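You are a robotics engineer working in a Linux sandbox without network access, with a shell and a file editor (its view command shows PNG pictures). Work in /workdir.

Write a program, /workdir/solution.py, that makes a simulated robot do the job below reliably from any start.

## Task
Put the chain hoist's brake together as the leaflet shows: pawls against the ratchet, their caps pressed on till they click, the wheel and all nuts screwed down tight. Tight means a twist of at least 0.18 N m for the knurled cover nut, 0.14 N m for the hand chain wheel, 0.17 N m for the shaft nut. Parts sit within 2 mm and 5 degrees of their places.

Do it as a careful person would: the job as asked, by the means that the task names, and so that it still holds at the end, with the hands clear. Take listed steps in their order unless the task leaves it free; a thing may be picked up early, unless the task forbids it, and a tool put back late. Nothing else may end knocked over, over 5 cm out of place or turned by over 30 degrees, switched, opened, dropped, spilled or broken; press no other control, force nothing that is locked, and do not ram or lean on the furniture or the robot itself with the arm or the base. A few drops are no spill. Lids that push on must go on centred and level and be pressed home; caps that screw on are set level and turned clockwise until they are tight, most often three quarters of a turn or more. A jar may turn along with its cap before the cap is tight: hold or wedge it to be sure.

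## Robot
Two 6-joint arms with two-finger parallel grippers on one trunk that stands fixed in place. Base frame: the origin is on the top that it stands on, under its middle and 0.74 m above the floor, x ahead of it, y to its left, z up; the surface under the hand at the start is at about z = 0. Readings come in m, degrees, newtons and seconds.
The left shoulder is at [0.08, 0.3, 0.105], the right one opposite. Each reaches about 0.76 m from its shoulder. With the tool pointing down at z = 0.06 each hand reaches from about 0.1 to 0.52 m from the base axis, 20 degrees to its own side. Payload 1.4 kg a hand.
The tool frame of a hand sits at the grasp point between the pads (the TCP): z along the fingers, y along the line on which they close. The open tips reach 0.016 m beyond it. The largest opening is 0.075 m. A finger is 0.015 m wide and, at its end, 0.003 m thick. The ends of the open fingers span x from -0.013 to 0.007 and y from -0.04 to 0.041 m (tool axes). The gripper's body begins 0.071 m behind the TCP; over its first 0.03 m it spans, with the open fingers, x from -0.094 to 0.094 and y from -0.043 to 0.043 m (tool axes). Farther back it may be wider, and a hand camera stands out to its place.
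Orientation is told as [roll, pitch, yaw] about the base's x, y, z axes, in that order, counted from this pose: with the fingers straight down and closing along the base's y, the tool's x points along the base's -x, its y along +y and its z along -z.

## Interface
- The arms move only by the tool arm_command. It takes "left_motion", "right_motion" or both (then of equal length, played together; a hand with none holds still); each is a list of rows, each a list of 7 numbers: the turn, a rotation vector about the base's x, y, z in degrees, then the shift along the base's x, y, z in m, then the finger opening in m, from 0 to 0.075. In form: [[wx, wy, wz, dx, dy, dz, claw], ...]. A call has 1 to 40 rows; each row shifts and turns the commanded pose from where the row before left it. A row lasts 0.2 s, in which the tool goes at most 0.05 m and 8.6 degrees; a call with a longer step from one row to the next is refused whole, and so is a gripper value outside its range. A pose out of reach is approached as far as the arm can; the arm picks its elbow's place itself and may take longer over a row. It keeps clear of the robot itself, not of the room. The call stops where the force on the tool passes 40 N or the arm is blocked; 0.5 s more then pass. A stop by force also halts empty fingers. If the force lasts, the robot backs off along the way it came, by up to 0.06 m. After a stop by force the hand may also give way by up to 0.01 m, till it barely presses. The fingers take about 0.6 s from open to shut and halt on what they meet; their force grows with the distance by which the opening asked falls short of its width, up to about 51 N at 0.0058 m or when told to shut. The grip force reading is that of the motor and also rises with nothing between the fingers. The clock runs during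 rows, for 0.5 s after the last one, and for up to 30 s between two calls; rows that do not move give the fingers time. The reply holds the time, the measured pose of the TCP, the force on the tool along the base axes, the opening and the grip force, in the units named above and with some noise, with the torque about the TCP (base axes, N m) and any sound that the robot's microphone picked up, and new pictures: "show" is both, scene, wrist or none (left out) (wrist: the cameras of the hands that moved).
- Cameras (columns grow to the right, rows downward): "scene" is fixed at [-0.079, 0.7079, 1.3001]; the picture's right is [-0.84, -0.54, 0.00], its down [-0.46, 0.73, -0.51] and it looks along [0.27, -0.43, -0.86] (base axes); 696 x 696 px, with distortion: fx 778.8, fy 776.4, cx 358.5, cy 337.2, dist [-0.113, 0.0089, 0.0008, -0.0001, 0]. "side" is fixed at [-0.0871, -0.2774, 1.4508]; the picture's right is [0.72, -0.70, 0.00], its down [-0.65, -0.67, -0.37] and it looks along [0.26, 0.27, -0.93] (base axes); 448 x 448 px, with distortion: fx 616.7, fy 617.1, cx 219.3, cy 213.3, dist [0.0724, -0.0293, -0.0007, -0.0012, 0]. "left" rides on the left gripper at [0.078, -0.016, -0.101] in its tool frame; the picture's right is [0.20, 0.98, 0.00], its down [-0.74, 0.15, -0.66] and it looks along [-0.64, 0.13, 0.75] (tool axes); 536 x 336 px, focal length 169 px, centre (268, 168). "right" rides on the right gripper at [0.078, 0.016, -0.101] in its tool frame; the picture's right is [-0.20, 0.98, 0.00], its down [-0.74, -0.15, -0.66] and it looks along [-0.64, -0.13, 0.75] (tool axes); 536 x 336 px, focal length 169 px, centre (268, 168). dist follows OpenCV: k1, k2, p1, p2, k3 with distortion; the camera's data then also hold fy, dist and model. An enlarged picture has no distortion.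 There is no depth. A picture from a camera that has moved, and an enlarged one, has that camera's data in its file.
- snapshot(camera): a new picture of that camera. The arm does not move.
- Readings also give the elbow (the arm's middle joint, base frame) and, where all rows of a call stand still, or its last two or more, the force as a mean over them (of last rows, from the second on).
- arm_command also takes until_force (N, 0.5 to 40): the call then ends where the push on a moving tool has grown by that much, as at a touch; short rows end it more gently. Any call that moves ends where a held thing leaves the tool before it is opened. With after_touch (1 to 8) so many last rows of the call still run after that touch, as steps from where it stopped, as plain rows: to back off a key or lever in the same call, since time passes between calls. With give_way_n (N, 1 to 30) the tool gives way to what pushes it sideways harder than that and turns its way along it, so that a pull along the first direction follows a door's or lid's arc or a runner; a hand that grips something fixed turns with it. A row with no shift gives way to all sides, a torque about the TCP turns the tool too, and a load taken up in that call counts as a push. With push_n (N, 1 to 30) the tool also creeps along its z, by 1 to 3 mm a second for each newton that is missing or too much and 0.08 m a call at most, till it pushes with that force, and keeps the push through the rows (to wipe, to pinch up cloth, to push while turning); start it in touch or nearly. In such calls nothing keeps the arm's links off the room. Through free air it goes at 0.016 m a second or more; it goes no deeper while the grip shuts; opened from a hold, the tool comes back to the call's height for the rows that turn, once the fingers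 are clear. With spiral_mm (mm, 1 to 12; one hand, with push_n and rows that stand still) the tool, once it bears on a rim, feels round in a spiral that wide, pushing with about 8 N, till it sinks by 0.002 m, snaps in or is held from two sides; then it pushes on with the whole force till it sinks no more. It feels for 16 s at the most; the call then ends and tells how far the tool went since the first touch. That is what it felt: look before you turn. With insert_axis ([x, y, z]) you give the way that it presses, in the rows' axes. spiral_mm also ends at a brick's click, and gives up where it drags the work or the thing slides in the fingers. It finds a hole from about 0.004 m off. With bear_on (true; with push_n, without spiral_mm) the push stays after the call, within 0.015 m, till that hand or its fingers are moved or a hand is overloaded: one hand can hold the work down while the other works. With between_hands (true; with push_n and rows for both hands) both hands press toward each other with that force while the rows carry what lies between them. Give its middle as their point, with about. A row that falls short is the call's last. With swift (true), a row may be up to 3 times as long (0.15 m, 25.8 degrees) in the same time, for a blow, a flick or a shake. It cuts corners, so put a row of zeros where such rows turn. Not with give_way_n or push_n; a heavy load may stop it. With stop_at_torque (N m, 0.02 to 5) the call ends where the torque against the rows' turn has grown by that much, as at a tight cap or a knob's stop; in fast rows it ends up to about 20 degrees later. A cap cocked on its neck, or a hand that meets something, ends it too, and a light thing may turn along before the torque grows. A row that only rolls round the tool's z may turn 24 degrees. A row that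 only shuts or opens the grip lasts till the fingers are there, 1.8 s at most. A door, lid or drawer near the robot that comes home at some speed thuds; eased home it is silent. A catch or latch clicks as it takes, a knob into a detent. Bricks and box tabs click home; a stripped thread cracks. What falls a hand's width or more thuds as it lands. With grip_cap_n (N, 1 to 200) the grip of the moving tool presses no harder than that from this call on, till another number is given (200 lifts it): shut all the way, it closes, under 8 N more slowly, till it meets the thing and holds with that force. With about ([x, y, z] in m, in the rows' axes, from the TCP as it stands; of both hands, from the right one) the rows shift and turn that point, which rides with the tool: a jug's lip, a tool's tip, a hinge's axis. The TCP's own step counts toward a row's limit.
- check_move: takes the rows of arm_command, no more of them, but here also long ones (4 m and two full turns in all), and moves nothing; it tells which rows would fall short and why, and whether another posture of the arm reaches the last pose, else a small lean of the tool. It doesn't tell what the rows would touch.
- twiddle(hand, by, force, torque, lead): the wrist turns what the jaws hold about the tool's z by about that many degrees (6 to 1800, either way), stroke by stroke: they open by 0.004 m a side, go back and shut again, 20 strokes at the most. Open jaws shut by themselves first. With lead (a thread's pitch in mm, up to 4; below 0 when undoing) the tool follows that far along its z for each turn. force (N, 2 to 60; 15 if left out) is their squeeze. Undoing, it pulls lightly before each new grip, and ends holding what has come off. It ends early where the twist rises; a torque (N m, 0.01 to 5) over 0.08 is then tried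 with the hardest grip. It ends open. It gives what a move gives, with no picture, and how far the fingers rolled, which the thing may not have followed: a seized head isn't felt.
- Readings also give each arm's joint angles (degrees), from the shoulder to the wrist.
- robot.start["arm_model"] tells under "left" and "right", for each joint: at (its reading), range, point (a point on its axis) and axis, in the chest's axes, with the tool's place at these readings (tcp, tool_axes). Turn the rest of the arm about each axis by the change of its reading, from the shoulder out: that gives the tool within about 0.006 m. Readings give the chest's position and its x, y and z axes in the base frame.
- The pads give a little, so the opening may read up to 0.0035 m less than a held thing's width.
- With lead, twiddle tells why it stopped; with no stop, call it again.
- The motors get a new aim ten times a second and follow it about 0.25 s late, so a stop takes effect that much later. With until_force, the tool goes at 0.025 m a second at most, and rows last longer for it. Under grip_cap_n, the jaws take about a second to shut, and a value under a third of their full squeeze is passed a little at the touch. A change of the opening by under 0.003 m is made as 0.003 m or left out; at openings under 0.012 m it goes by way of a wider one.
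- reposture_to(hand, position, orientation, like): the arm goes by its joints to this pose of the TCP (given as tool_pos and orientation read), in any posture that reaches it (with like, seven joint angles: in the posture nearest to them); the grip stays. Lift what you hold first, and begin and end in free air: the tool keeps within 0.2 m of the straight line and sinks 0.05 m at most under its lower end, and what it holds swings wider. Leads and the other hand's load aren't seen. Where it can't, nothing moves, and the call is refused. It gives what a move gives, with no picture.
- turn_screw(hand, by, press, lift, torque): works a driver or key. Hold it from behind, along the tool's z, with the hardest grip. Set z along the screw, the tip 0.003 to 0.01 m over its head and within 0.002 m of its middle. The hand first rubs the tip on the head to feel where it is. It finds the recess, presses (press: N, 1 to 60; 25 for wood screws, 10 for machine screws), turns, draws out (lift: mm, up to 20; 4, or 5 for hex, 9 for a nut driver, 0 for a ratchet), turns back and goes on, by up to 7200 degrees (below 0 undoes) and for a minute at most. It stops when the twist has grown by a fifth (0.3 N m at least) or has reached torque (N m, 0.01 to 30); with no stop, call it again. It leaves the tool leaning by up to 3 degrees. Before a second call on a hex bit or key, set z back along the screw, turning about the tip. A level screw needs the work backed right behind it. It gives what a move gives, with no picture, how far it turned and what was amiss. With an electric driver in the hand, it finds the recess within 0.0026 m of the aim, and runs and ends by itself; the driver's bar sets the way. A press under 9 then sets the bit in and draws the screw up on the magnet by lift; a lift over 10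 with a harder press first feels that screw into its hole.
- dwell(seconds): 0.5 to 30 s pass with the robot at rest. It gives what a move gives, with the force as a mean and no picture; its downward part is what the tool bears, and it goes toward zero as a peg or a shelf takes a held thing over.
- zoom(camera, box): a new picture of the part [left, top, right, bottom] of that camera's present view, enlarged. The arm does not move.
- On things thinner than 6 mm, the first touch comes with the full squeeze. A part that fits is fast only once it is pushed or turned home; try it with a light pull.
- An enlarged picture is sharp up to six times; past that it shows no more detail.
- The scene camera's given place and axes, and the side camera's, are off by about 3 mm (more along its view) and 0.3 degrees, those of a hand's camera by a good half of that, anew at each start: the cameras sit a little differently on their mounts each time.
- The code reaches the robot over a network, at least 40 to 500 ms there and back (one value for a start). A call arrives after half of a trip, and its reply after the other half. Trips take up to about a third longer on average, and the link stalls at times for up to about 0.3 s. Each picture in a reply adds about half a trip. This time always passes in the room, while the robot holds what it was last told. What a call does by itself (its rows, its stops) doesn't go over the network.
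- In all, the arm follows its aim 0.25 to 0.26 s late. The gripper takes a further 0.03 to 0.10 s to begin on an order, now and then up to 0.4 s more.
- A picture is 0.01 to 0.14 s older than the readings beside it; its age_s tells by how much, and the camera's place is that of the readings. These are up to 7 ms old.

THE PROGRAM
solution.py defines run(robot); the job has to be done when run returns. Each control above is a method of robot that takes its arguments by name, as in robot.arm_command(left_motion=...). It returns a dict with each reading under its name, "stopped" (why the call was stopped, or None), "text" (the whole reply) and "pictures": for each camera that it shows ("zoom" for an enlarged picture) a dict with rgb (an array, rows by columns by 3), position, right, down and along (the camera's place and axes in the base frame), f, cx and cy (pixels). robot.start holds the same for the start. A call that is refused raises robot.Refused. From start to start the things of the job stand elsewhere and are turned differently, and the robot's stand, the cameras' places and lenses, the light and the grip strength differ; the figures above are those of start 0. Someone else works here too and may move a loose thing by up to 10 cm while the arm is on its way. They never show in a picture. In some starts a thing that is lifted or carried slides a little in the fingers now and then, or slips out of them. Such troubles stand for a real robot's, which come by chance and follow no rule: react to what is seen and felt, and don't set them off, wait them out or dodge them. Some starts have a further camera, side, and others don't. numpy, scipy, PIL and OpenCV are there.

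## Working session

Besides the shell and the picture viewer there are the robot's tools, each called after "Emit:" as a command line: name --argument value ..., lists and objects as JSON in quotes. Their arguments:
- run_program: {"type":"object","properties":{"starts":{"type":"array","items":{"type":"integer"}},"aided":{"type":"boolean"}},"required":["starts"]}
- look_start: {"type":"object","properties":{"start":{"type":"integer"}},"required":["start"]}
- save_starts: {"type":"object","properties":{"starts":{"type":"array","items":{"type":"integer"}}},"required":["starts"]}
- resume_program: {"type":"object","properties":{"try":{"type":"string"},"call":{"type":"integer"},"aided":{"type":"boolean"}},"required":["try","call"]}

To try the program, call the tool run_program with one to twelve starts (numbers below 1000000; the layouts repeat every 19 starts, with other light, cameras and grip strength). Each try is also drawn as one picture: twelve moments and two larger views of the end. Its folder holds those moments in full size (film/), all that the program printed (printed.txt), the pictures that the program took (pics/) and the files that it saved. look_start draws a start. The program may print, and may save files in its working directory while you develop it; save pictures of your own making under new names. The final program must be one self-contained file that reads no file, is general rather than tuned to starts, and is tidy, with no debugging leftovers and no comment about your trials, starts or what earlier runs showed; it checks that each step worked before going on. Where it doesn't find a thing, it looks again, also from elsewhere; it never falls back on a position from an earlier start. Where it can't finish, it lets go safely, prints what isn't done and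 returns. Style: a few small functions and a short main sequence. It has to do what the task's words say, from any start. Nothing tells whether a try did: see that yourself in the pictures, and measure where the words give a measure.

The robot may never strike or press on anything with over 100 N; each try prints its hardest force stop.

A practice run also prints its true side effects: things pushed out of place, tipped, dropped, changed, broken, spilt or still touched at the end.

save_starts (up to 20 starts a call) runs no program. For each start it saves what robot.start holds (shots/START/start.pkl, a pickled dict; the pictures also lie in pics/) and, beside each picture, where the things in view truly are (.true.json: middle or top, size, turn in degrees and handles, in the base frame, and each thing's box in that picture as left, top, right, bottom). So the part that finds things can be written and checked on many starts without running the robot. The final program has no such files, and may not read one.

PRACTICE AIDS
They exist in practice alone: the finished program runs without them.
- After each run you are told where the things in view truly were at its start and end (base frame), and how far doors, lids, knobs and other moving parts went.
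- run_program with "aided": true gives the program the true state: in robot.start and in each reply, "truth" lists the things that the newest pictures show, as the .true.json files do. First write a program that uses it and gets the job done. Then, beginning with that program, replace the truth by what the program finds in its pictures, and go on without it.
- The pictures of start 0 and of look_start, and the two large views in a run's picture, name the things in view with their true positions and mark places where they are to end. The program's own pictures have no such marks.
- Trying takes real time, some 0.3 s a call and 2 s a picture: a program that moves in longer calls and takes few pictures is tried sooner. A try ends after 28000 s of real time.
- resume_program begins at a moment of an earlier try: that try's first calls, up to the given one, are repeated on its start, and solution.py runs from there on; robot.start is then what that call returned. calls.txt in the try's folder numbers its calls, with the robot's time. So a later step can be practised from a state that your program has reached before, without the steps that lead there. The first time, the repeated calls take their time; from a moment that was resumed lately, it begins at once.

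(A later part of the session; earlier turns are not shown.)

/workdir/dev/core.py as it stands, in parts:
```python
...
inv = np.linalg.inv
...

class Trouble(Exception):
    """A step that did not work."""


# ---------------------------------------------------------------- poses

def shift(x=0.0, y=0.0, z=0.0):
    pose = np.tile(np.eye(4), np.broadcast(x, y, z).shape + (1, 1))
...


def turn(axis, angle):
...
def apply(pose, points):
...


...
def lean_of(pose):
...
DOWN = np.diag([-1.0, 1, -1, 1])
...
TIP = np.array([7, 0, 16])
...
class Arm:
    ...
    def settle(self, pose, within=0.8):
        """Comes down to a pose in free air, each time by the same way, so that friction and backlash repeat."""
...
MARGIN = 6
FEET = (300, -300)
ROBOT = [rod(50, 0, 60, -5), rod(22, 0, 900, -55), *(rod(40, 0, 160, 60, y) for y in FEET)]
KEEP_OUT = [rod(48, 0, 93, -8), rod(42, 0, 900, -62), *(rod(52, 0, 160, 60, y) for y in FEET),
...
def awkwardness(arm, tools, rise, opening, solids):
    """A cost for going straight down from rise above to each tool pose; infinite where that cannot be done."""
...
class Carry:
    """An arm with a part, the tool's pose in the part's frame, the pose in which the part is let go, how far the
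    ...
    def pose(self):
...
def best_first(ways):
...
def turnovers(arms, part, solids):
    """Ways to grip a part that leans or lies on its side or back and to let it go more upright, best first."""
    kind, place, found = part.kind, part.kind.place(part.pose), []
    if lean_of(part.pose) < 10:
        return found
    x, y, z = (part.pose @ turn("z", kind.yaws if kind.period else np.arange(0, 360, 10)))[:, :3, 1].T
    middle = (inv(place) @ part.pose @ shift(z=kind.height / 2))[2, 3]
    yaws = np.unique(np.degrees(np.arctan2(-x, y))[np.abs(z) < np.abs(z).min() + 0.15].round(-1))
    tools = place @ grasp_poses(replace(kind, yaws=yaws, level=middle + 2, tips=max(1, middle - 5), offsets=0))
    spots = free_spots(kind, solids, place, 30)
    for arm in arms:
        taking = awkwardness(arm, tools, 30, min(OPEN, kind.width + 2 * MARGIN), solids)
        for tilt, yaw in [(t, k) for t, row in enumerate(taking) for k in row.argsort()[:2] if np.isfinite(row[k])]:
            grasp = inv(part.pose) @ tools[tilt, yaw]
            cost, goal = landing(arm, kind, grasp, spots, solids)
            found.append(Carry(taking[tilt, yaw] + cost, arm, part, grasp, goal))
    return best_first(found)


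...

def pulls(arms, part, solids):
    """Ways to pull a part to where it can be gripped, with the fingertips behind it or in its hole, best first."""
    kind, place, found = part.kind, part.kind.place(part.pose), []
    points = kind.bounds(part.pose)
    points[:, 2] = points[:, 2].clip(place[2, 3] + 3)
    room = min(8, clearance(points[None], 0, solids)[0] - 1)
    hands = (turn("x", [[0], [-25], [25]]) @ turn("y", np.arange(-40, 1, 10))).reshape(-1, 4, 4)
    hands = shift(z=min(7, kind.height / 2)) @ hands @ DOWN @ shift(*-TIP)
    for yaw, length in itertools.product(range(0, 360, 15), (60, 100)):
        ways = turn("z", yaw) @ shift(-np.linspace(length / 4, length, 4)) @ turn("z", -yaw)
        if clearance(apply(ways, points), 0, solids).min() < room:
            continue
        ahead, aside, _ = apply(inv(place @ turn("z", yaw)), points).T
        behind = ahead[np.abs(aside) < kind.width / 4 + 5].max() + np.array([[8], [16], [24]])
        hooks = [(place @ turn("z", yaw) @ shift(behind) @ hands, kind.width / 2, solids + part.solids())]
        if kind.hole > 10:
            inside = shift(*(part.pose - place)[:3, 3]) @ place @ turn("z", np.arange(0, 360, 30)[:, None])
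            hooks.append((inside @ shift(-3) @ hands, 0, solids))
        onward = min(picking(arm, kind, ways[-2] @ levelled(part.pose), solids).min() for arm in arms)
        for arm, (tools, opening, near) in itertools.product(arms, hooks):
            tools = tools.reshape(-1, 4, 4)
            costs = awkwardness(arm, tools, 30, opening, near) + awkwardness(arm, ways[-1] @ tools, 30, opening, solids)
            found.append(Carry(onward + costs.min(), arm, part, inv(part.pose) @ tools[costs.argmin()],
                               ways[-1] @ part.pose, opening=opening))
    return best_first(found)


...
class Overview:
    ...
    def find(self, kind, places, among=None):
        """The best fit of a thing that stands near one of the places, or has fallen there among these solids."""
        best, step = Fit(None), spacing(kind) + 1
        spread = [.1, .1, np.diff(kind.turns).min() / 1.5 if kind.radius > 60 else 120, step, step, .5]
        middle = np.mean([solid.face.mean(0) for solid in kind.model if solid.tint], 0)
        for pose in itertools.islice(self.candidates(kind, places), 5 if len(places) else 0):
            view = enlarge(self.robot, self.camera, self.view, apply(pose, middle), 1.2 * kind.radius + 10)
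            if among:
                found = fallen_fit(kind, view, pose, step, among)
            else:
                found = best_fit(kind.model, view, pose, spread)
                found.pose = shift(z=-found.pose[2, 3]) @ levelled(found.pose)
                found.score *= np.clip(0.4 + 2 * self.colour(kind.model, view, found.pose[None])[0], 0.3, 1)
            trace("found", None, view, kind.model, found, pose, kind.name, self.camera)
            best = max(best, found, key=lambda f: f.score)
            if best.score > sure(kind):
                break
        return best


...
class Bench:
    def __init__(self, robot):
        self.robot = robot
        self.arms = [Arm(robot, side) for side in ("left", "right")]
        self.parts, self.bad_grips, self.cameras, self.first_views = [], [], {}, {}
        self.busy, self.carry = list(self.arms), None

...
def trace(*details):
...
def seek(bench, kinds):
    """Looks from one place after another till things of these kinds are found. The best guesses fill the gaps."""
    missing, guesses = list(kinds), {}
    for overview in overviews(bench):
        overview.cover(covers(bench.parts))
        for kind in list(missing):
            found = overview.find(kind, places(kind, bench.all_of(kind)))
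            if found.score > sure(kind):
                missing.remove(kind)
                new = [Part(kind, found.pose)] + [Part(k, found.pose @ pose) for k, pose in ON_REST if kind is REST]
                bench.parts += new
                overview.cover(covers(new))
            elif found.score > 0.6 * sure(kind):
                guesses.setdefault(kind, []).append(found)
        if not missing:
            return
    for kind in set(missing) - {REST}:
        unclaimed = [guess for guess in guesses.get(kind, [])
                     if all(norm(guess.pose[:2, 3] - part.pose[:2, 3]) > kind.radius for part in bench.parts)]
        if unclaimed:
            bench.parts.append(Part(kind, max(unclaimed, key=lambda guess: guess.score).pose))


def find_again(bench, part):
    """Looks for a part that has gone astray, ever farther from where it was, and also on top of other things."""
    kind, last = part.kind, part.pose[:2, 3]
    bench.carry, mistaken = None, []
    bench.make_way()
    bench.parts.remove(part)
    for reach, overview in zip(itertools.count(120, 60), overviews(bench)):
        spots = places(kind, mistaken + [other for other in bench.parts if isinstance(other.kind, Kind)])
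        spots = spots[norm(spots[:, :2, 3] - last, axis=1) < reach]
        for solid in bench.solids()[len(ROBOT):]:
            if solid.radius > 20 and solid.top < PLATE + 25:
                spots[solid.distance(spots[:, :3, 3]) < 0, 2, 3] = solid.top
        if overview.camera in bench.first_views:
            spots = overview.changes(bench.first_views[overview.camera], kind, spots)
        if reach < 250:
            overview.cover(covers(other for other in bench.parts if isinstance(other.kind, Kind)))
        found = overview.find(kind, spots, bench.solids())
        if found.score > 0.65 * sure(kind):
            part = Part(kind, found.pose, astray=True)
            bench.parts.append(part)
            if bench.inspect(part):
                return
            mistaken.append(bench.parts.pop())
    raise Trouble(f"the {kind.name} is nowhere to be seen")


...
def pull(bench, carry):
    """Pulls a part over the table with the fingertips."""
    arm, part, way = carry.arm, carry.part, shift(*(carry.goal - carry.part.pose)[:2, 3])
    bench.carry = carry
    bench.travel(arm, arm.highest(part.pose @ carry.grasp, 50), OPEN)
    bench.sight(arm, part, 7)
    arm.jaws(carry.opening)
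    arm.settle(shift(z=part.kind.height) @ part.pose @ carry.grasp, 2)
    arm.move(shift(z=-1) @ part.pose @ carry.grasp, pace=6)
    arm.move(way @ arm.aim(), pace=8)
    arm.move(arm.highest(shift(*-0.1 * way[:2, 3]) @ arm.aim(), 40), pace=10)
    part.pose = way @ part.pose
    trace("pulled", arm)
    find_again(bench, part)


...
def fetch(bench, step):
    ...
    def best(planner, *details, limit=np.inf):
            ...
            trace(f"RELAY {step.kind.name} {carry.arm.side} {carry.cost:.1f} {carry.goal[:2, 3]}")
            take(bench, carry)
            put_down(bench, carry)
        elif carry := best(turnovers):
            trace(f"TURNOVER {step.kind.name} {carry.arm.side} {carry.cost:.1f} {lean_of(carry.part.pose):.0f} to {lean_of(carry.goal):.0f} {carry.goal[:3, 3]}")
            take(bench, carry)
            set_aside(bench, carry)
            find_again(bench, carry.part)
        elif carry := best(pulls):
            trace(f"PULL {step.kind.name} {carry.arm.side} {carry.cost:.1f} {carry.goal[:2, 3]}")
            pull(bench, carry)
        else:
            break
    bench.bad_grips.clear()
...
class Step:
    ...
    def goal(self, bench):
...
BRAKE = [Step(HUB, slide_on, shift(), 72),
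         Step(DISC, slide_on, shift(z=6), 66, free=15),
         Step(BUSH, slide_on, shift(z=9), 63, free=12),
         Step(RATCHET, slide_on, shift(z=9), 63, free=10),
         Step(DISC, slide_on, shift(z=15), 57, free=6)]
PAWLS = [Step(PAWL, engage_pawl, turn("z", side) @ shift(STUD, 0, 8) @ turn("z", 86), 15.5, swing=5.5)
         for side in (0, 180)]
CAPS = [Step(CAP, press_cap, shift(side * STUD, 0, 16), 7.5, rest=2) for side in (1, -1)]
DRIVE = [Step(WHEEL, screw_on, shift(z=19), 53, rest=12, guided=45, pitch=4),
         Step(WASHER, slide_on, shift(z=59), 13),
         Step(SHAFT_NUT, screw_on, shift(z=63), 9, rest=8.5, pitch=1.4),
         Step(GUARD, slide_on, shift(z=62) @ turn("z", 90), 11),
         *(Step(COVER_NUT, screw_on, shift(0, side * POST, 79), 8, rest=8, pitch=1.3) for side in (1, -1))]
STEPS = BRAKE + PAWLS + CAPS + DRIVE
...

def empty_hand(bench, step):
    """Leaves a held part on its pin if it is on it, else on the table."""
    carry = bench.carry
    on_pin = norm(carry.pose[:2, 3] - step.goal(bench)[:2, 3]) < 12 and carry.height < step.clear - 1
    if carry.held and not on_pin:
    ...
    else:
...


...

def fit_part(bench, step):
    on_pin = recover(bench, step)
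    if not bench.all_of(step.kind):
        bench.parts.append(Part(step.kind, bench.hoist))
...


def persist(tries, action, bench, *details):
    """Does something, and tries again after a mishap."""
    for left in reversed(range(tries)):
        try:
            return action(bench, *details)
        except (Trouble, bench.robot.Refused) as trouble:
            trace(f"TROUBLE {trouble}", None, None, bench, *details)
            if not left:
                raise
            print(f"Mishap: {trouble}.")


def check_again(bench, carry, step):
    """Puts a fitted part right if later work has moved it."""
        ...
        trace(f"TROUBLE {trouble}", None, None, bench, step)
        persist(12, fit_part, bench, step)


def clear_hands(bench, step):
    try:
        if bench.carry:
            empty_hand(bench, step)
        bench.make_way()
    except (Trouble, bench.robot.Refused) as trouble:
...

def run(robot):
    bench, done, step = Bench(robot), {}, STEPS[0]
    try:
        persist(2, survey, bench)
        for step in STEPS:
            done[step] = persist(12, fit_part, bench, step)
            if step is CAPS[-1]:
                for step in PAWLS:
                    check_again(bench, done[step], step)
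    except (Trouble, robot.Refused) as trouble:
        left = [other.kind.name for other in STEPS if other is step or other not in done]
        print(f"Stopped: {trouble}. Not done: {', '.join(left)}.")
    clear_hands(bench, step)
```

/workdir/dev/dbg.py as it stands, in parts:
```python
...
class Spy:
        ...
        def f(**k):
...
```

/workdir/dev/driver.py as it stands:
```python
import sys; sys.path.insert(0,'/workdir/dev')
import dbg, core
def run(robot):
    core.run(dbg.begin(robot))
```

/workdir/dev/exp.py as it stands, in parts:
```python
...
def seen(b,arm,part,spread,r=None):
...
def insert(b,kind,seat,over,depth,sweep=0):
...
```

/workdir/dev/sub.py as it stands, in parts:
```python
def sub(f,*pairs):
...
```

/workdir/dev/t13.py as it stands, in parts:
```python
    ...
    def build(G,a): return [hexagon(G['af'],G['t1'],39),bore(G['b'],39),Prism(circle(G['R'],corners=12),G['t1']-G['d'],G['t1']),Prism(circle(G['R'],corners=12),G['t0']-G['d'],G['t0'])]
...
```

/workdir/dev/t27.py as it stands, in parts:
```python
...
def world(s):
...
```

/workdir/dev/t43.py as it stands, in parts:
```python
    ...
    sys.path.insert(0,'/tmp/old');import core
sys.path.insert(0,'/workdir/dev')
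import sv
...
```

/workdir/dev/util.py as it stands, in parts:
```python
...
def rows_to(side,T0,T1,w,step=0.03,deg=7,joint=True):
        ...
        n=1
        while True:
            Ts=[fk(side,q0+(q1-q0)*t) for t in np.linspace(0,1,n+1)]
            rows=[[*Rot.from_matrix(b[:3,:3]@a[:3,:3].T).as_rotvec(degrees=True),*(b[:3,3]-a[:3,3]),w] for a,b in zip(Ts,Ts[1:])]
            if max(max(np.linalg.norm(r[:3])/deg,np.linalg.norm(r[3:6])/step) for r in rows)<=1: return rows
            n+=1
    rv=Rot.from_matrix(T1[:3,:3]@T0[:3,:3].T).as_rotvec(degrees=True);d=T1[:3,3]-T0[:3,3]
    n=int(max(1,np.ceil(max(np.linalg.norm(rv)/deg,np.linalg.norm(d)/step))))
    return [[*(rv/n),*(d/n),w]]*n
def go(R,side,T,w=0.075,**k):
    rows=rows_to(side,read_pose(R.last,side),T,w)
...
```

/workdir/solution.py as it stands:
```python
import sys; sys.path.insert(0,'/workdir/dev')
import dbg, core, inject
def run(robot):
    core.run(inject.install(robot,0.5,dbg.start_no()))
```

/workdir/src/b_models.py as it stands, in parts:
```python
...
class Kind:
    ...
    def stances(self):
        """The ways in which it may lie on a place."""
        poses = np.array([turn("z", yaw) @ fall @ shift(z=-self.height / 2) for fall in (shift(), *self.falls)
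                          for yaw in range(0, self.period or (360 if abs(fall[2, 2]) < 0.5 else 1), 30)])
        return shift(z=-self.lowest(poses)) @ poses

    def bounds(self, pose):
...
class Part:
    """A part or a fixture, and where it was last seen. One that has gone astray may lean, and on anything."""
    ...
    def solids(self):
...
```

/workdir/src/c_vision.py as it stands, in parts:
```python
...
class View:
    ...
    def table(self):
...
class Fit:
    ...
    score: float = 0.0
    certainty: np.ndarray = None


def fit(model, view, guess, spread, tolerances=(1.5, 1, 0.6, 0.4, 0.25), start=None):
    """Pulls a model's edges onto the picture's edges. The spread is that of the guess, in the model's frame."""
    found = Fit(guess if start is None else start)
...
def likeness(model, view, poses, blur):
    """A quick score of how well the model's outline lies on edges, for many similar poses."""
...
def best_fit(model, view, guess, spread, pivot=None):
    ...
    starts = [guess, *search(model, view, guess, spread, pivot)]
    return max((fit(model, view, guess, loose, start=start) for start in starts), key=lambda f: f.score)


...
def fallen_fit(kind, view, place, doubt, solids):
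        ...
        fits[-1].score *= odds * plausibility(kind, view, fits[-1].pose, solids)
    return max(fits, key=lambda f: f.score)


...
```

View /tmp/a.png

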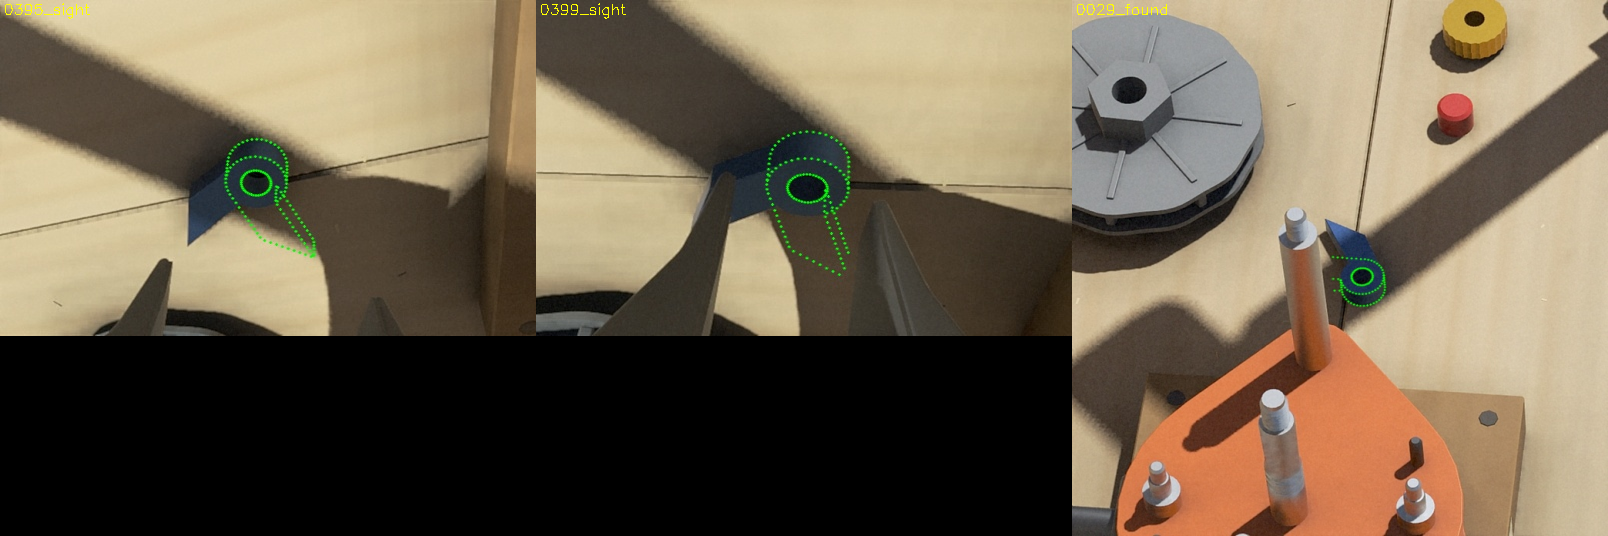

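```bash
cd /workdir; cp -r src /tmp/src_041; cat > /tmp/e1.py <<'E'
import sys; sys.path.insert(0,'/workdir/dev')
from sub import sub
sub('a_geom.py','''class Trouble(Exception):
    """A step that did not work."""
''','''class Trouble(Exception):
    """A step that did not work."""


class Lost(Trouble):
    """A search that has been through all that can be seen."""
''')
sub('b_models.py','''        poses = np.array([turn("z", yaw) @ fall @ shift(z=-self.height / 2) for fall in (shift(), *self.falls)
                          for yaw in range(0, self.period or (360 if abs(fall[2, 2]) < 0.5 else 1), 30)])
''','''        flat = range(0, self.period, 45) if self.period else [0] if self.round else [0, 30]
        poses = np.array([turn("z", yaw) @ fall @ shift(z=-self.height / 2) for fall in (shift(), *self.falls)
                          for yaw in (range(0, 360, 45 if self.period else 30) if abs(fall[2, 2]) < 0.5 else flat)])
''')
sub('c_vision.py','''    certainty: np.ndarray = None
''','''    certainty: np.ndarray = None

    def __lt__(self, other):
        return self.score < other.score
''',
'''    return max((fit(model, view, guess, loose, start=start) for start in starts), key=lambda f: f.score)
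''','''    return max(fit(model, view, guess, loose, start=start) for start in starts)


def turned_fit(model, view, pose, spread):
    """The fit of a model that stands in a pose, but at the other turn that looks best."""
    others = pose @ turn("z", np.arange(30, 331, 10))
    return fit(model, view, max(others, key=lambda other: likeness(model, view, other[None], 1.5)[0]), spread)
''',
'''    return max(fits, key=lambda f: f.score)''','''    return max(fits)''')
sub('e_seek.py','''                found = best_fit(kind.model, view, pose, spread)
''','''                found = best_fit(kind.model, view, pose, spread)
                if kind.radius < 60:
                    found = max(found, turned_fit(kind.model, view, found.pose, spread))
''','best = max(best, found, key=lambda f: f.score)','best = max(best, found)')
sub('g_survey.py','max(unclaimed, key=lambda guess: guess.score).pose','max(unclaimed).pose',
'raise Trouble(f"the {kind.name} is nowhere to be seen")','raise Lost(f"the {kind.name} is nowhere to be seen")')
sub('e_plan.py','''    if lean_of(part.pose) < 10:
        return found
    x, y, z = (part.pose @ turn("z", kind.yaws if kind.period else np.arange(0, 360, 10)))[:, :3, 1].T
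''','''    x, y, z = (part.pose @ turn("z", kind.yaws if kind.period else np.arange(0, 360, 10)))[:, :3, 1].T
    if lean_of(part.pose) < 10 or np.abs(z).min() > 0.45:
        return found
''',
'''def pulls(arms, part, solids):''','''def poking(arm, part, tools, way, opening, solids):
    """The best of these tool poses for moving a part along a way with the fingertips."""
    tools = tools.reshape(-1, 4, 4)
    near = solids + part.solids() if part.kind.hole < 10 or opening else solids
    costs = awkwardness(arm, tools, 30, opening, near) + awkwardness(arm, way @ tools, 30, opening, solids)
    return Carry(costs.min(), arm, part, inv(part.pose) @ tools[costs.argmin()], way @ part.pose, opening=opening)


def topples(arms, part, solids):
    """Ways to push a flat part that stands on its edge over onto its underside, best first."""
    if abs(lean_of(part.pose) - 90) > 30 or part.kind.height > 10:
        return []
    behind = shift(*(part.pose @ shift(3, 3, 22))[:2, 3], part.kind.bounds(part.pose)[:, 2].max() - 5)
    tools = behind @ turn("z", np.arange(0, 360, 20)[:, None]) @ FINGERTIPS
    return best_first(poking(arm, part, tools, shift(*-24 * part.pose[:2, 2]), 0, solids) for arm in arms)


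def pulls(arms, part, solids):''',
'''    hands = (turn("x", [[0], [-25], [25]]) @ turn("y", np.arange(-40, 1, 10))).reshape(-1, 4, 4)
    hands = shift(z=min(7, kind.height / 2)) @ hands @ DOWN @ shift(*-TIP)
''','''    hands = shift(z=min(7, kind.height / 2)) @ FINGERTIPS
''',
'''        hooks = [(place @ turn("z", yaw) @ shift(behind) @ hands, kind.width / 2, solids + part.solids())]
''','''        hooks = [(place @ turn("z", yaw) @ shift(behind) @ hands, kind.width / 2)]
''','''            hooks.append((inside @ shift(-3) @ hands, 0, solids))
''','''            hooks.append((inside @ shift(-3) @ hands, 0))
''','''        for arm, (tools, opening, near) in itertools.product(arms, hooks):
            tools = tools.reshape(-1, 4, 4)
            costs = awkwardness(arm, tools, 30, opening, near) + awkwardness(arm, ways[-1] @ tools, 30, opening, solids)
            found.append(Carry(onward + costs.min(), arm, part, inv(part.pose) @ tools[costs.argmin()],
                               ways[-1] @ part.pose, opening=opening))
''','''        for arm, (tools, opening) in itertools.product(arms, hooks):
            found.append(poking(arm, part, tools, ways[-1], opening, solids))
            found[-1].cost += onward
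''',
'''FEET = (300, -300)
''','''FINGERTIPS = (turn("x", [[0], [-25], [25]]) @ turn("y", np.arange(-40, 1, 10)) @ DOWN @ shift(*-TIP)).reshape(-1, 4, 4)
FEET = (300, -300)
''')
sub('h_skills.py','''        elif carry := best(pulls):''','''        elif carry := best(topples) or best(pulls):''',
'''    arm.settle(shift(z=part.kind.height) @ part.pose @ carry.grasp, 2)''','''    arm.settle(shift(z=part.kind.height) @ part.pose @ carry.grasp, 1.5)''')
sub('i_main.py','''    for left in reversed(range(tries)):
        try:
            return action(bench, *details)
        except (Trouble, bench.robot.Refused) as trouble:
            trace(f"TROUBLE {trouble}", None, None, bench, *details)
            if not left:
                raise
''','''    while True:
        try:
            return action(bench, *details)
        except (Trouble, bench.robot.Refused) as trouble:
            trace(f"TROUBLE {trouble}", None, None, bench, *details)
            tries -= 6 if isinstance(trouble, Lost) else 1
            if tries <= 0:
                raise
''',
'''def run(robot):
    bench, done, step = Bench(robot), {}, STEPS[0]
    try:
        persist(2, survey, bench)
        for step in STEPS:
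            done[step] = persist(12, fit_part, bench, step)
            if step is CAPS[-1]:
                for step in PAWLS:
                    check_again(bench, done[step], step)
    except (Trouble, robot.Refused) as trouble:
        left = [other.kind.name for other in STEPS if other is step or other not in done]
        print(f"Stopped: {trouble}. Not done: {', '.join(left)}.")
    clear_hands(bench, step)''','''def run(robot):
    bench, done = Bench(robot), {}
    try:
        persist(2, survey, bench)
        for step in BRAKE + PAWLS + CAPS:
            done[step] = persist(12, fit_part, bench, step)
        for step in PAWLS:
            done[step] = check_again(bench, done.pop(step), step)
        for step in DRIVE:
            done[step] = persist(12, fit_part, bench, step)
    except (Trouble, robot.Refused) as trouble:
        print(f"Stopped: {trouble}. Not done: {', '.join(step.kind.name for step in STEPS if step not in done)}.")
    clear_hands(bench)''',
'''        persist(12, fit_part, bench, step)


def clear_hands(bench, step):
    try:
        if bench.carry:
            empty_hand(bench, step)
''','''        return persist(12, fit_part, bench, step)
    return carry


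def clear_hands(bench):
    try:
        if bench.carry:
            empty_hand(bench)
''',
'''def empty_hand(bench, step):
    """Leaves a held part on its pin if it is on it, else on the table."""
    carry = bench.carry
    on_pin =''','''def empty_hand(bench):
    """Leaves a held part on its pin if it is on it, else on the table."""
    carry, step = bench.carry, bench.step
    on_pin =''',
'''    empty_hand(bench, step)
    if norm''','''    empty_hand(bench)
    if norm''',
'''def fit_part(bench, step):
''','''def fit_part(bench, step):
    bench.step = step
''')
sub('f_bench.py','self.busy, self.carry = list(self.arms), None','self.busy, self.step, self.carry = list(self.arms), None, None')
E
python3 /tmp/e1.py; python3 dev/build.py; cat > dev/final.py <<'E'
import ast,subprocess
subprocess.run(['python3','/workdir/dev/build.py'])
src=open('/workdir/dev/core.py').read();L=src.split('\n');drop=set()
for n in ast.walk(ast.parse(src)):
    if isinstance(n,ast.Expr) and isinstance(n.value,ast.Call) and getattr(n.value.func,'id','')=='trace': drop|=set(range(n.lineno-1,n.end_lineno))
    if isinstance(n,ast.FunctionDef) and n.name=='trace': drop|=set(range(n.lineno-1,n.end_lineno+2))
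out='\n'.join(l for i,l in enumerate(L) if i not in drop)
assert 'trace' not in out
ast.parse(out);open('/workdir/solution.py','w').write(out)
print(len(out.split('\n')),'lines; long:',[(i+1,len(l)) for i,l in enumerate(out.split('\n')) if len(l)>120])
E
python3 dev/final.py; cat dev/t43.py; cat dev/t44.py
```

```text
1961 lines; long: [(252, 123), (352, 123), (359, 121), (759, 121), (761, 123), (919, 124), (1144, 148), (1154, 130), (1637, 123), (1666, 122), (1869, 121)]
import sys
if sys.argv[1]=='old':
    sys.path.insert(0,'/tmp/old');import core
sys.path.insert(0,'/workdir/dev')
import sv
from dbg import *
import collections
if sys.argv[1]!='old':
    V=View;sv.View=lambda p,pose=None,sc=():V(p,pose,sc,0)
tot=collections.Counter()
for s in sv.SS:
    O,tr=sv.overviews(s);line=[]
    for n,o in enumerate(O[:3]):
        parts=[]
        for kind in [HOIST,LEAFLET,REST]+ON_TABLE:
            if isinstance(kind,Fixture) and n: 
                parts+=[p for p in fixed if p.kind is kind or kind is REST and isinstance(p.kind,Kind)];o.cover(covers([p for p in parts]) if kind is REST else []);continue
            f=o.find(kind,places(kind,[p for p in parts if p.kind is kind]))
            if f.score>sure(kind):
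                T=[t for t in tr if t['name']==kind.name];ok=not T or min(norm(truth_pose(t)[:2,3]-f.pose[:2,3]) for t in T)<(25 if n else 15)
                tot[n>0,ok]+=1
                if not ok: line.append(f'{n}FALSE {kind.name} {f.score:.2f}')
                new=[Part(kind,f.pose)]+[Part(k,f.pose@p) for k,p in ON_REST if kind is REST];parts+=new;o.cover(covers(new))
            elif n==0: line.append(f'miss {kind.name} {f.score:.2f}')
            if kind is REST: fixed=list(parts)
    print(s,line,flush=True)
print(tot)
from t27 import *
b=world(0);rg=np.random.default_rng(0)
H=b.hoist
cases=[(BUSH,H@shift(-91,20)),(DISC,H@shift(-102,-40)),(DISC,H@shift(-45,80,23)),(DISC,H@shift(-88,0,12)@turn('y',25)),(BUSH,H@shift(-24,34,85)),(RATCHET,H@shift(0,131)),(CAP,H@shift(-83,30)),(PAWL,H@shift(-85,30)),(WASHER,H@shift(-55,70,23)),(PAWL,H@shift(-95,30,8)@turn('y',180)),(HUB,H@shift(-102,30))]
for kind,pose in cases:
    st=[s for s in STEPS if s.kind is kind][0];p=Part(kind,pose,astray=True);t=time.time();o=''
    for name,f,a in (('C',carries,(st.goal(b),st.rise,st.sweeps)),('R',relays,(st.goal(b),st.rise,st.sweeps)),('T',turnovers,()),('P',pulls,())):
        w=f(b.arms,p,b.solids(),*a);o+=f' {name}{w[0].cost:.0f}'+(f'/{w[0].opening:.0f}' if name=='P' else '') if w else ' -'
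    print(kind.name,(inv(H)@pose)[:3,3],o,round(time.time()-t,1))
```

```bash
cd /workdir/dev; export OMP_NUM_THREADS=1; (time python3 t43.py new > /tmp/t43.txt 2>&1) 2>/tmp/t43.time & python3 - <<'E'
from t27 import *
b=world(0);H=b.hoist
for xy,yaw in (((420,-255),30),((300,300),100),((200,-150),200),((480,-140),300)):
  for st in PAWL.stances[[16,27]]:
    p=Part(PAWL,shift(*xy)@turn('z',yaw)@st,astray=True);o=''
    for name,f,a in (('C',carries,(PAWLS[0].goal(b),PAWLS[0].rise,(0,))),('T',turnovers,()),('O',topples,())):
        w=f(b.arms,p,b.solids(),*a);o+=f' {name}{w[0].cost:.0f}' if w else ' -'
    print(xy,lean_of(p.pose),p.pose[:3,3],o,w and apply(p.pose@w[0].grasp,TIP),w and w[0].goal[:3,3])
print(len(PAWL.stances),len(WHEEL.stances),len(SHAFT_NUT.stances),len(CAP.stances),len(GUARD.stances))
E
python3 t44.py; wait; cat /tmp/t43.txt /tmp/t43.time
```

```text
(420, -255) 90.0 [ 416.54 -257.      8.84]  - - - [] []
(420, -255) 90.0 [ 423.86 -256.04    8.66]  - - - [] []
(300, 300) 90.0 [300.69 296.06   8.84]  - - O3 [292.7  316.99  12.62] [304.86 272.43   8.84]
(300, 300) 90.0 [302.29 303.28   8.66]  - - O3 [286.28 287.64  12.31] [316.06 322.94   8.66]
(200, -150) 90.0 [ 203.76 -148.63    8.84]  - - O1 [ 184.54 -160.14   12.62] [ 226.31 -140.42    8.84]
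(200, -150) 90.0 [ 196.37 -148.31    8.66]  - - O1 [ 214.56 -161.37   12.31] [ 174.62 -138.17    8.66]
(480, -140) 90.0 [ 478.   -136.54    8.84]  - - - [] []
(480, -140) 90.0 [ 478.96 -143.86    8.66]  - - - [] []
32 2 14 14 4
bronze bush [-91.  20.   0.]  C3 R4 - P2/0 8.4
friction disc [-102.  -40.    0.]  C2 R3 - P2/0 8.4
friction disc [-45.  80.  23.]  C3 R5 - P2/26 7.3
friction disc [-88.   0.  12.]  - - T4 P2/0 7.3
bronze bush [-24.  34.  85.]  C3 R5 - P2/0 5.9
ratchet ring [  0. 131.   0.]  C3 R4 - P2/0 4.1
pawl cap [-83.  30.   0.]  - - - P4/7 8.7
pawl [-85.  30.   0.]  - - - P6/9 2.7
check washer [-55.  70.  23.]  C3 R5 - P3/13 7.1
pawl [-95.  30.   8.]  - - T50 P2/9 2.3
brake hub [-102.   30.    0.]  C2 R3 - P2/11 6.7
0 []
1 ['0FALSE wheel guard 0.62', '0FALSE pawl cap 0.55', 'miss pawl cap 0.51', '0FALSE knurled cover nut 0.78', '0FALSE knurled cover nut 0.77']
2 ['miss knurled cover nut 0.33', 'miss knurled cover nut 0.33', '2FALSE wheel guard 0.51']
3 []
4 []
5 []
7 ['miss pawl 0.16', 'miss pawl cap 0.50', 'miss pawl cap 0.50', 'miss shaft nut 0.22']
10 []
11 ['miss shaft nut 0.24']
13 []
16 ['miss parts rest 0.11', 'miss pawl 0.31']
18 []
Counter({(False, True): 130, (True, np.True_): 107, (False, np.False_): 4, (True, np.False_): 1})

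real	7m1.133s
user	6m58.915s
sys	0m2.572s
```

Emit:
run_program --starts '[114,117]'

```text
start 114: the program ran to its end; ended at 2207 s after 1165 calls; force stops 0; side effects: none; picture: runs/042_start114/film.png
truly, at the start (base frame, m): brake hub middle [0.356, 0.449, 0.03], turned -123.0 degrees; friction disc middle [0.433, 0.403, 0.023], turned -123.0 degrees; friction disc middle [0.387, 0.331, 0.023], turned -123.0 degrees; bronze bush middle [0.313, 0.382, 0.024], turned -123.0 degrees; ratchet ring middle [0.338, 0.256, 0.024], turned -123.0 degrees; check washer middle [0.272, 0.32, 0.023], turned -123.0 degrees; pawl middle [0.218, -0.125, 0.004], turned -79.0 degrees; pawl middle [0.311, -0.098, 0.004], turned -75.0 degrees; wheel guard middle [0.45, -0.26, 0.009], turned 173.0 degrees; pawl cap middle [0.317, -0.181, 0.006], turned -78.0 degrees; knurled cover nut middle [0.382, -0.164, 0.007], turned -86.0 degrees; pawl cap middle [0.127, -0.219, 0.006], turned 119.0 degrees; knurled cover nut middle [0.279, -0.396, 0.007], turned 31.0 degrees; hand chain wheel middle [0.499, -0.104, 0.02], turned -2.0 degrees; shaft nut middle [0.1, -0.002, 0.006], turned -113.0 degrees; brake parts rest middle [0.348, 0.354, 0.011], turned -123.0 degrees
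truly, at the end (base frame, m): brake hub middle [0.36, 0.05, 0.094], turned -177.0 degrees; friction disc middle [0.36, 0.05, 0.093], turned 177.0 degrees; friction disc middle [0.36, 0.049, 0.102], turned -177.0 degrees; bronze bush middle [0.361, 0.049, 0.097], turned -177.0 degrees; ratchet ring middle [0.36, 0.049, 0.097], turned 175.0 degrees; check washer middle [0.36, 0.049, 0.145], turned 159.0 degrees; pawl middle [0.322, 0.043, 0.097], turned -89.0 degrees; pawl middle [0.399, 0.057, 0.097], turned 89.0 degrees; wheel guard middle [0.359, 0.051, 0.156], turned -90.0 degrees; pawl cap middle [0.407, 0.05, 0.107], turned -44.0 degrees; knurled cover nut middle [0.36, 0.12, 0.171], turned -31.0 degrees; pawl cap middle [0.313, 0.05, 0.107], turned -151.0 degrees; knurled cover nut middle [0.36, -0.02, 0.171], turned -165.0 degrees; hand chain wheel middle [0.36, 0.05, 0.123], turned -1.0 degrees; shaft nut middle [0.36, 0.05, 0.153], turned 37.0 degrees; chalk flask middle [0.1, -0.98, 0.051], turned -90.0 degrees
Mishap: the left arm was stopped on its way: stopped in row 5 (left hand): the held thing left the tool; the commanded pose is now the measured one.
Mishap: the pawl is not where it was.
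Mishap: the hand chain wheel is not well in the hand.
Mishap: the left arm was stopped on its way: stopped in row 5 (left hand): the held thing left the tool; the commanded pose is now the measured one.
Mishap: the knurled cover nut is not well in the hand.

start 117: the program ran to its end; ended at 1756 s after 1081 calls; force stops 0; side effects: none; picture: runs/042_start117/film.png
truly, at the start (base frame, m): brake hub middle [0.268, 0.466, 0.03], turned -101.0 degrees; friction disc middle [0.357, 0.453, 0.023], turned -101.0 degrees; friction disc middle [0.342, 0.368, 0.023], turned -101.0 degrees; bronze bush middle [0.254, 0.388, 0.024], turned -101.0 degrees; ratchet ring middle [0.325, 0.281, 0.024], turned -101.0 degrees; check washer middle [0.24, 0.314, 0.023], turned -101.0 degrees; pawl middle [0.147, -0.037, 0.004], turned -86.0 degrees; pawl middle [0.082, -0.034, 0.004], turned -80.0 degrees; wheel guard middle [0.196, -0.353, 0.009], turned 74.0 degrees; pawl cap middle [0.029, -0.094, 0.006], turned 60.0 degrees; knurled cover nut middle [0.194, -0.219, 0.007], turned -106.0 degrees; pawl cap middle [-0.007, -0.181, 0.006], turned -177.0 degrees; knurled cover nut middle [0.367, -0.226, 0.007], turned 18.0 degrees; hand chain wheel middle [0.368, -0.072, 0.02], turned 166.0 degrees; shaft nut middle [0.152, 0.034, 0.006], turned 126.0 degrees; brake parts rest middle [0.297, 0.374, 0.011], turned -101.0 degrees
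truly, at the end (base frame, m): brake hub middle [0.31, 0.1, 0.094], turned -174.0 degrees; friction disc middle [0.311, 0.1, 0.093], turned -177.0 degrees; friction disc middle [0.31, 0.1, 0.102], turned -171.0 degrees; bronze bush middle [0.31, 0.099, 0.097], turned 160.0 degrees; ratchet ring middle [0.311, 0.099, 0.097], turned -179.0 degrees; check washer middle [0.31, 0.1, 0.146], turned 161.0 degrees; pawl middle [0.348, 0.107, 0.097], turned 91.0 degrees; pawl middle [0.272, 0.093, 0.097], turned -89.0 degrees; wheel guard middle [0.311, 0.101, 0.156], turned -90.0 degrees; pawl cap middle [0.357, 0.1, 0.107], turned -171.0 degrees; knurled cover nut middle [0.31, 0.17, 0.171], turned -7.0 degrees; pawl cap middle [0.263, 0.1, 0.107], turned -100.0 degrees; knurled cover nut middle [0.31, 0.03, 0.171], turned 74.0 degrees; hand chain wheel middle [0.31, 0.1, 0.123], turned -80.0 degrees; shaft nut middle [0.31, 0.1, 0.153], turned -108.0 degrees; chalk flask middle [0.05, -0.93, 0.051], turned -90.0 degrees
Mishap: the left arm was stopped on its way: stopped in row 4 (left hand): the held thing left the tool; the commanded pose is now the measured one.
Mishap: the pawl does not sit right.
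```

```bash
cd /workdir; ls runs/042_start114 | head; cat runs/042_start114/printed.txt; cp solution.py /tmp/solution_042.py; cp -r src /tmp/src_042
```

```text
calls.txt
film
film.png
pics
printed.txt
solution.py
Mishap: the left arm was stopped on its way: stopped in row 5 (left hand): the held thing left the tool; the commanded pose is now the measured one.
Mishap: the pawl is not where it was.
Mishap: the hand chain wheel is not well in the hand.
Mishap: the left arm was stopped on its way: stopped in row 5 (left hand): the held thing left the tool; the commanded pose is now the measured one.
Mishap: the knurled cover nut is not well in the hand.
```

View /workdir/runs/042_start114/film.png

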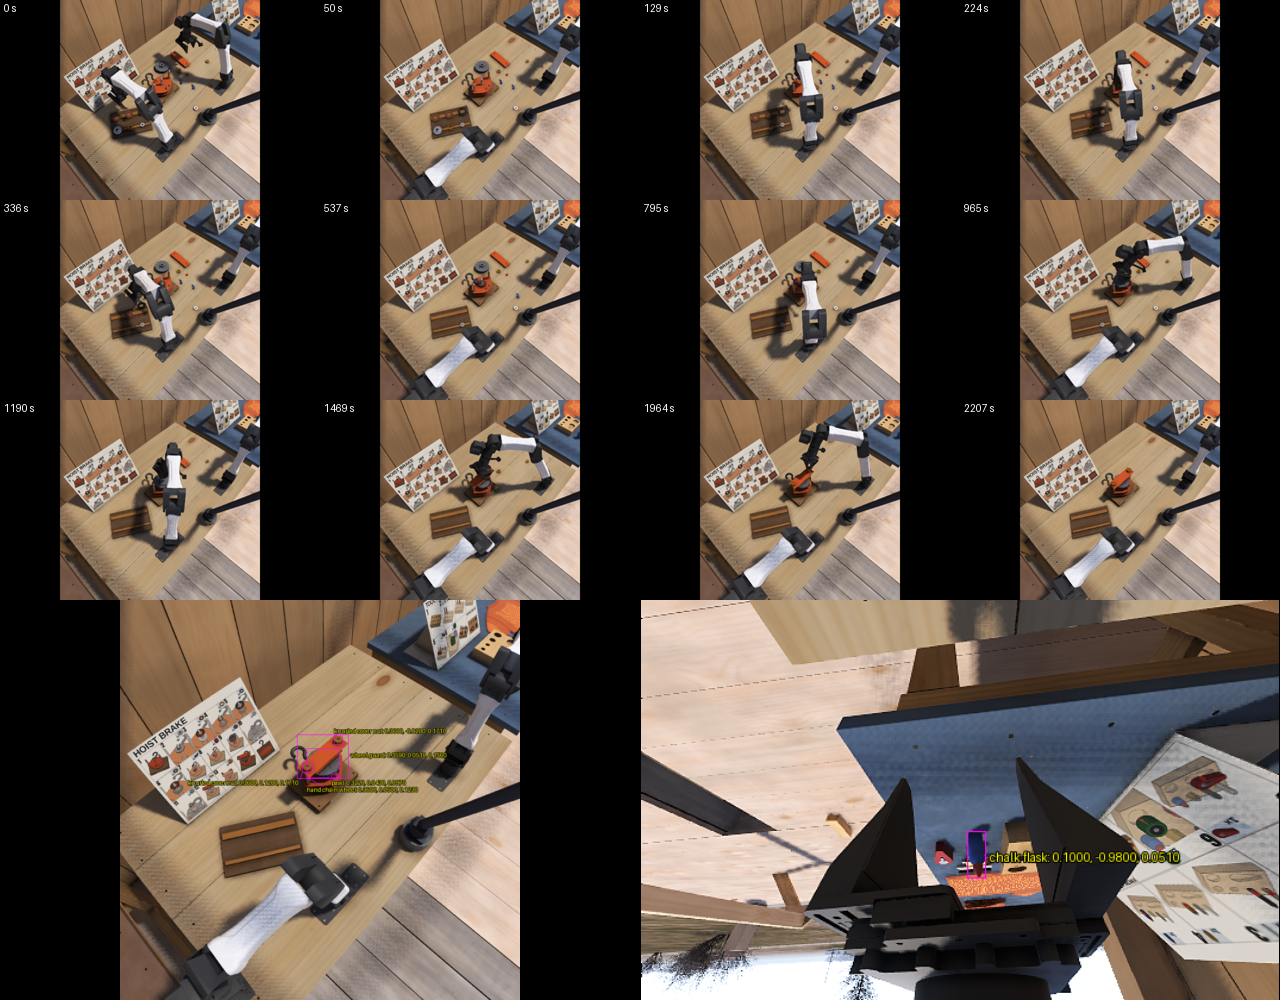

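```bash
cd /workdir; cp dev/driver.py solution.py
free -m
```

```text
               total        used        free      shared  buff/cache   available
Mem:            3984         379        3591          13         259        3605
Swap:              0           0           0
```

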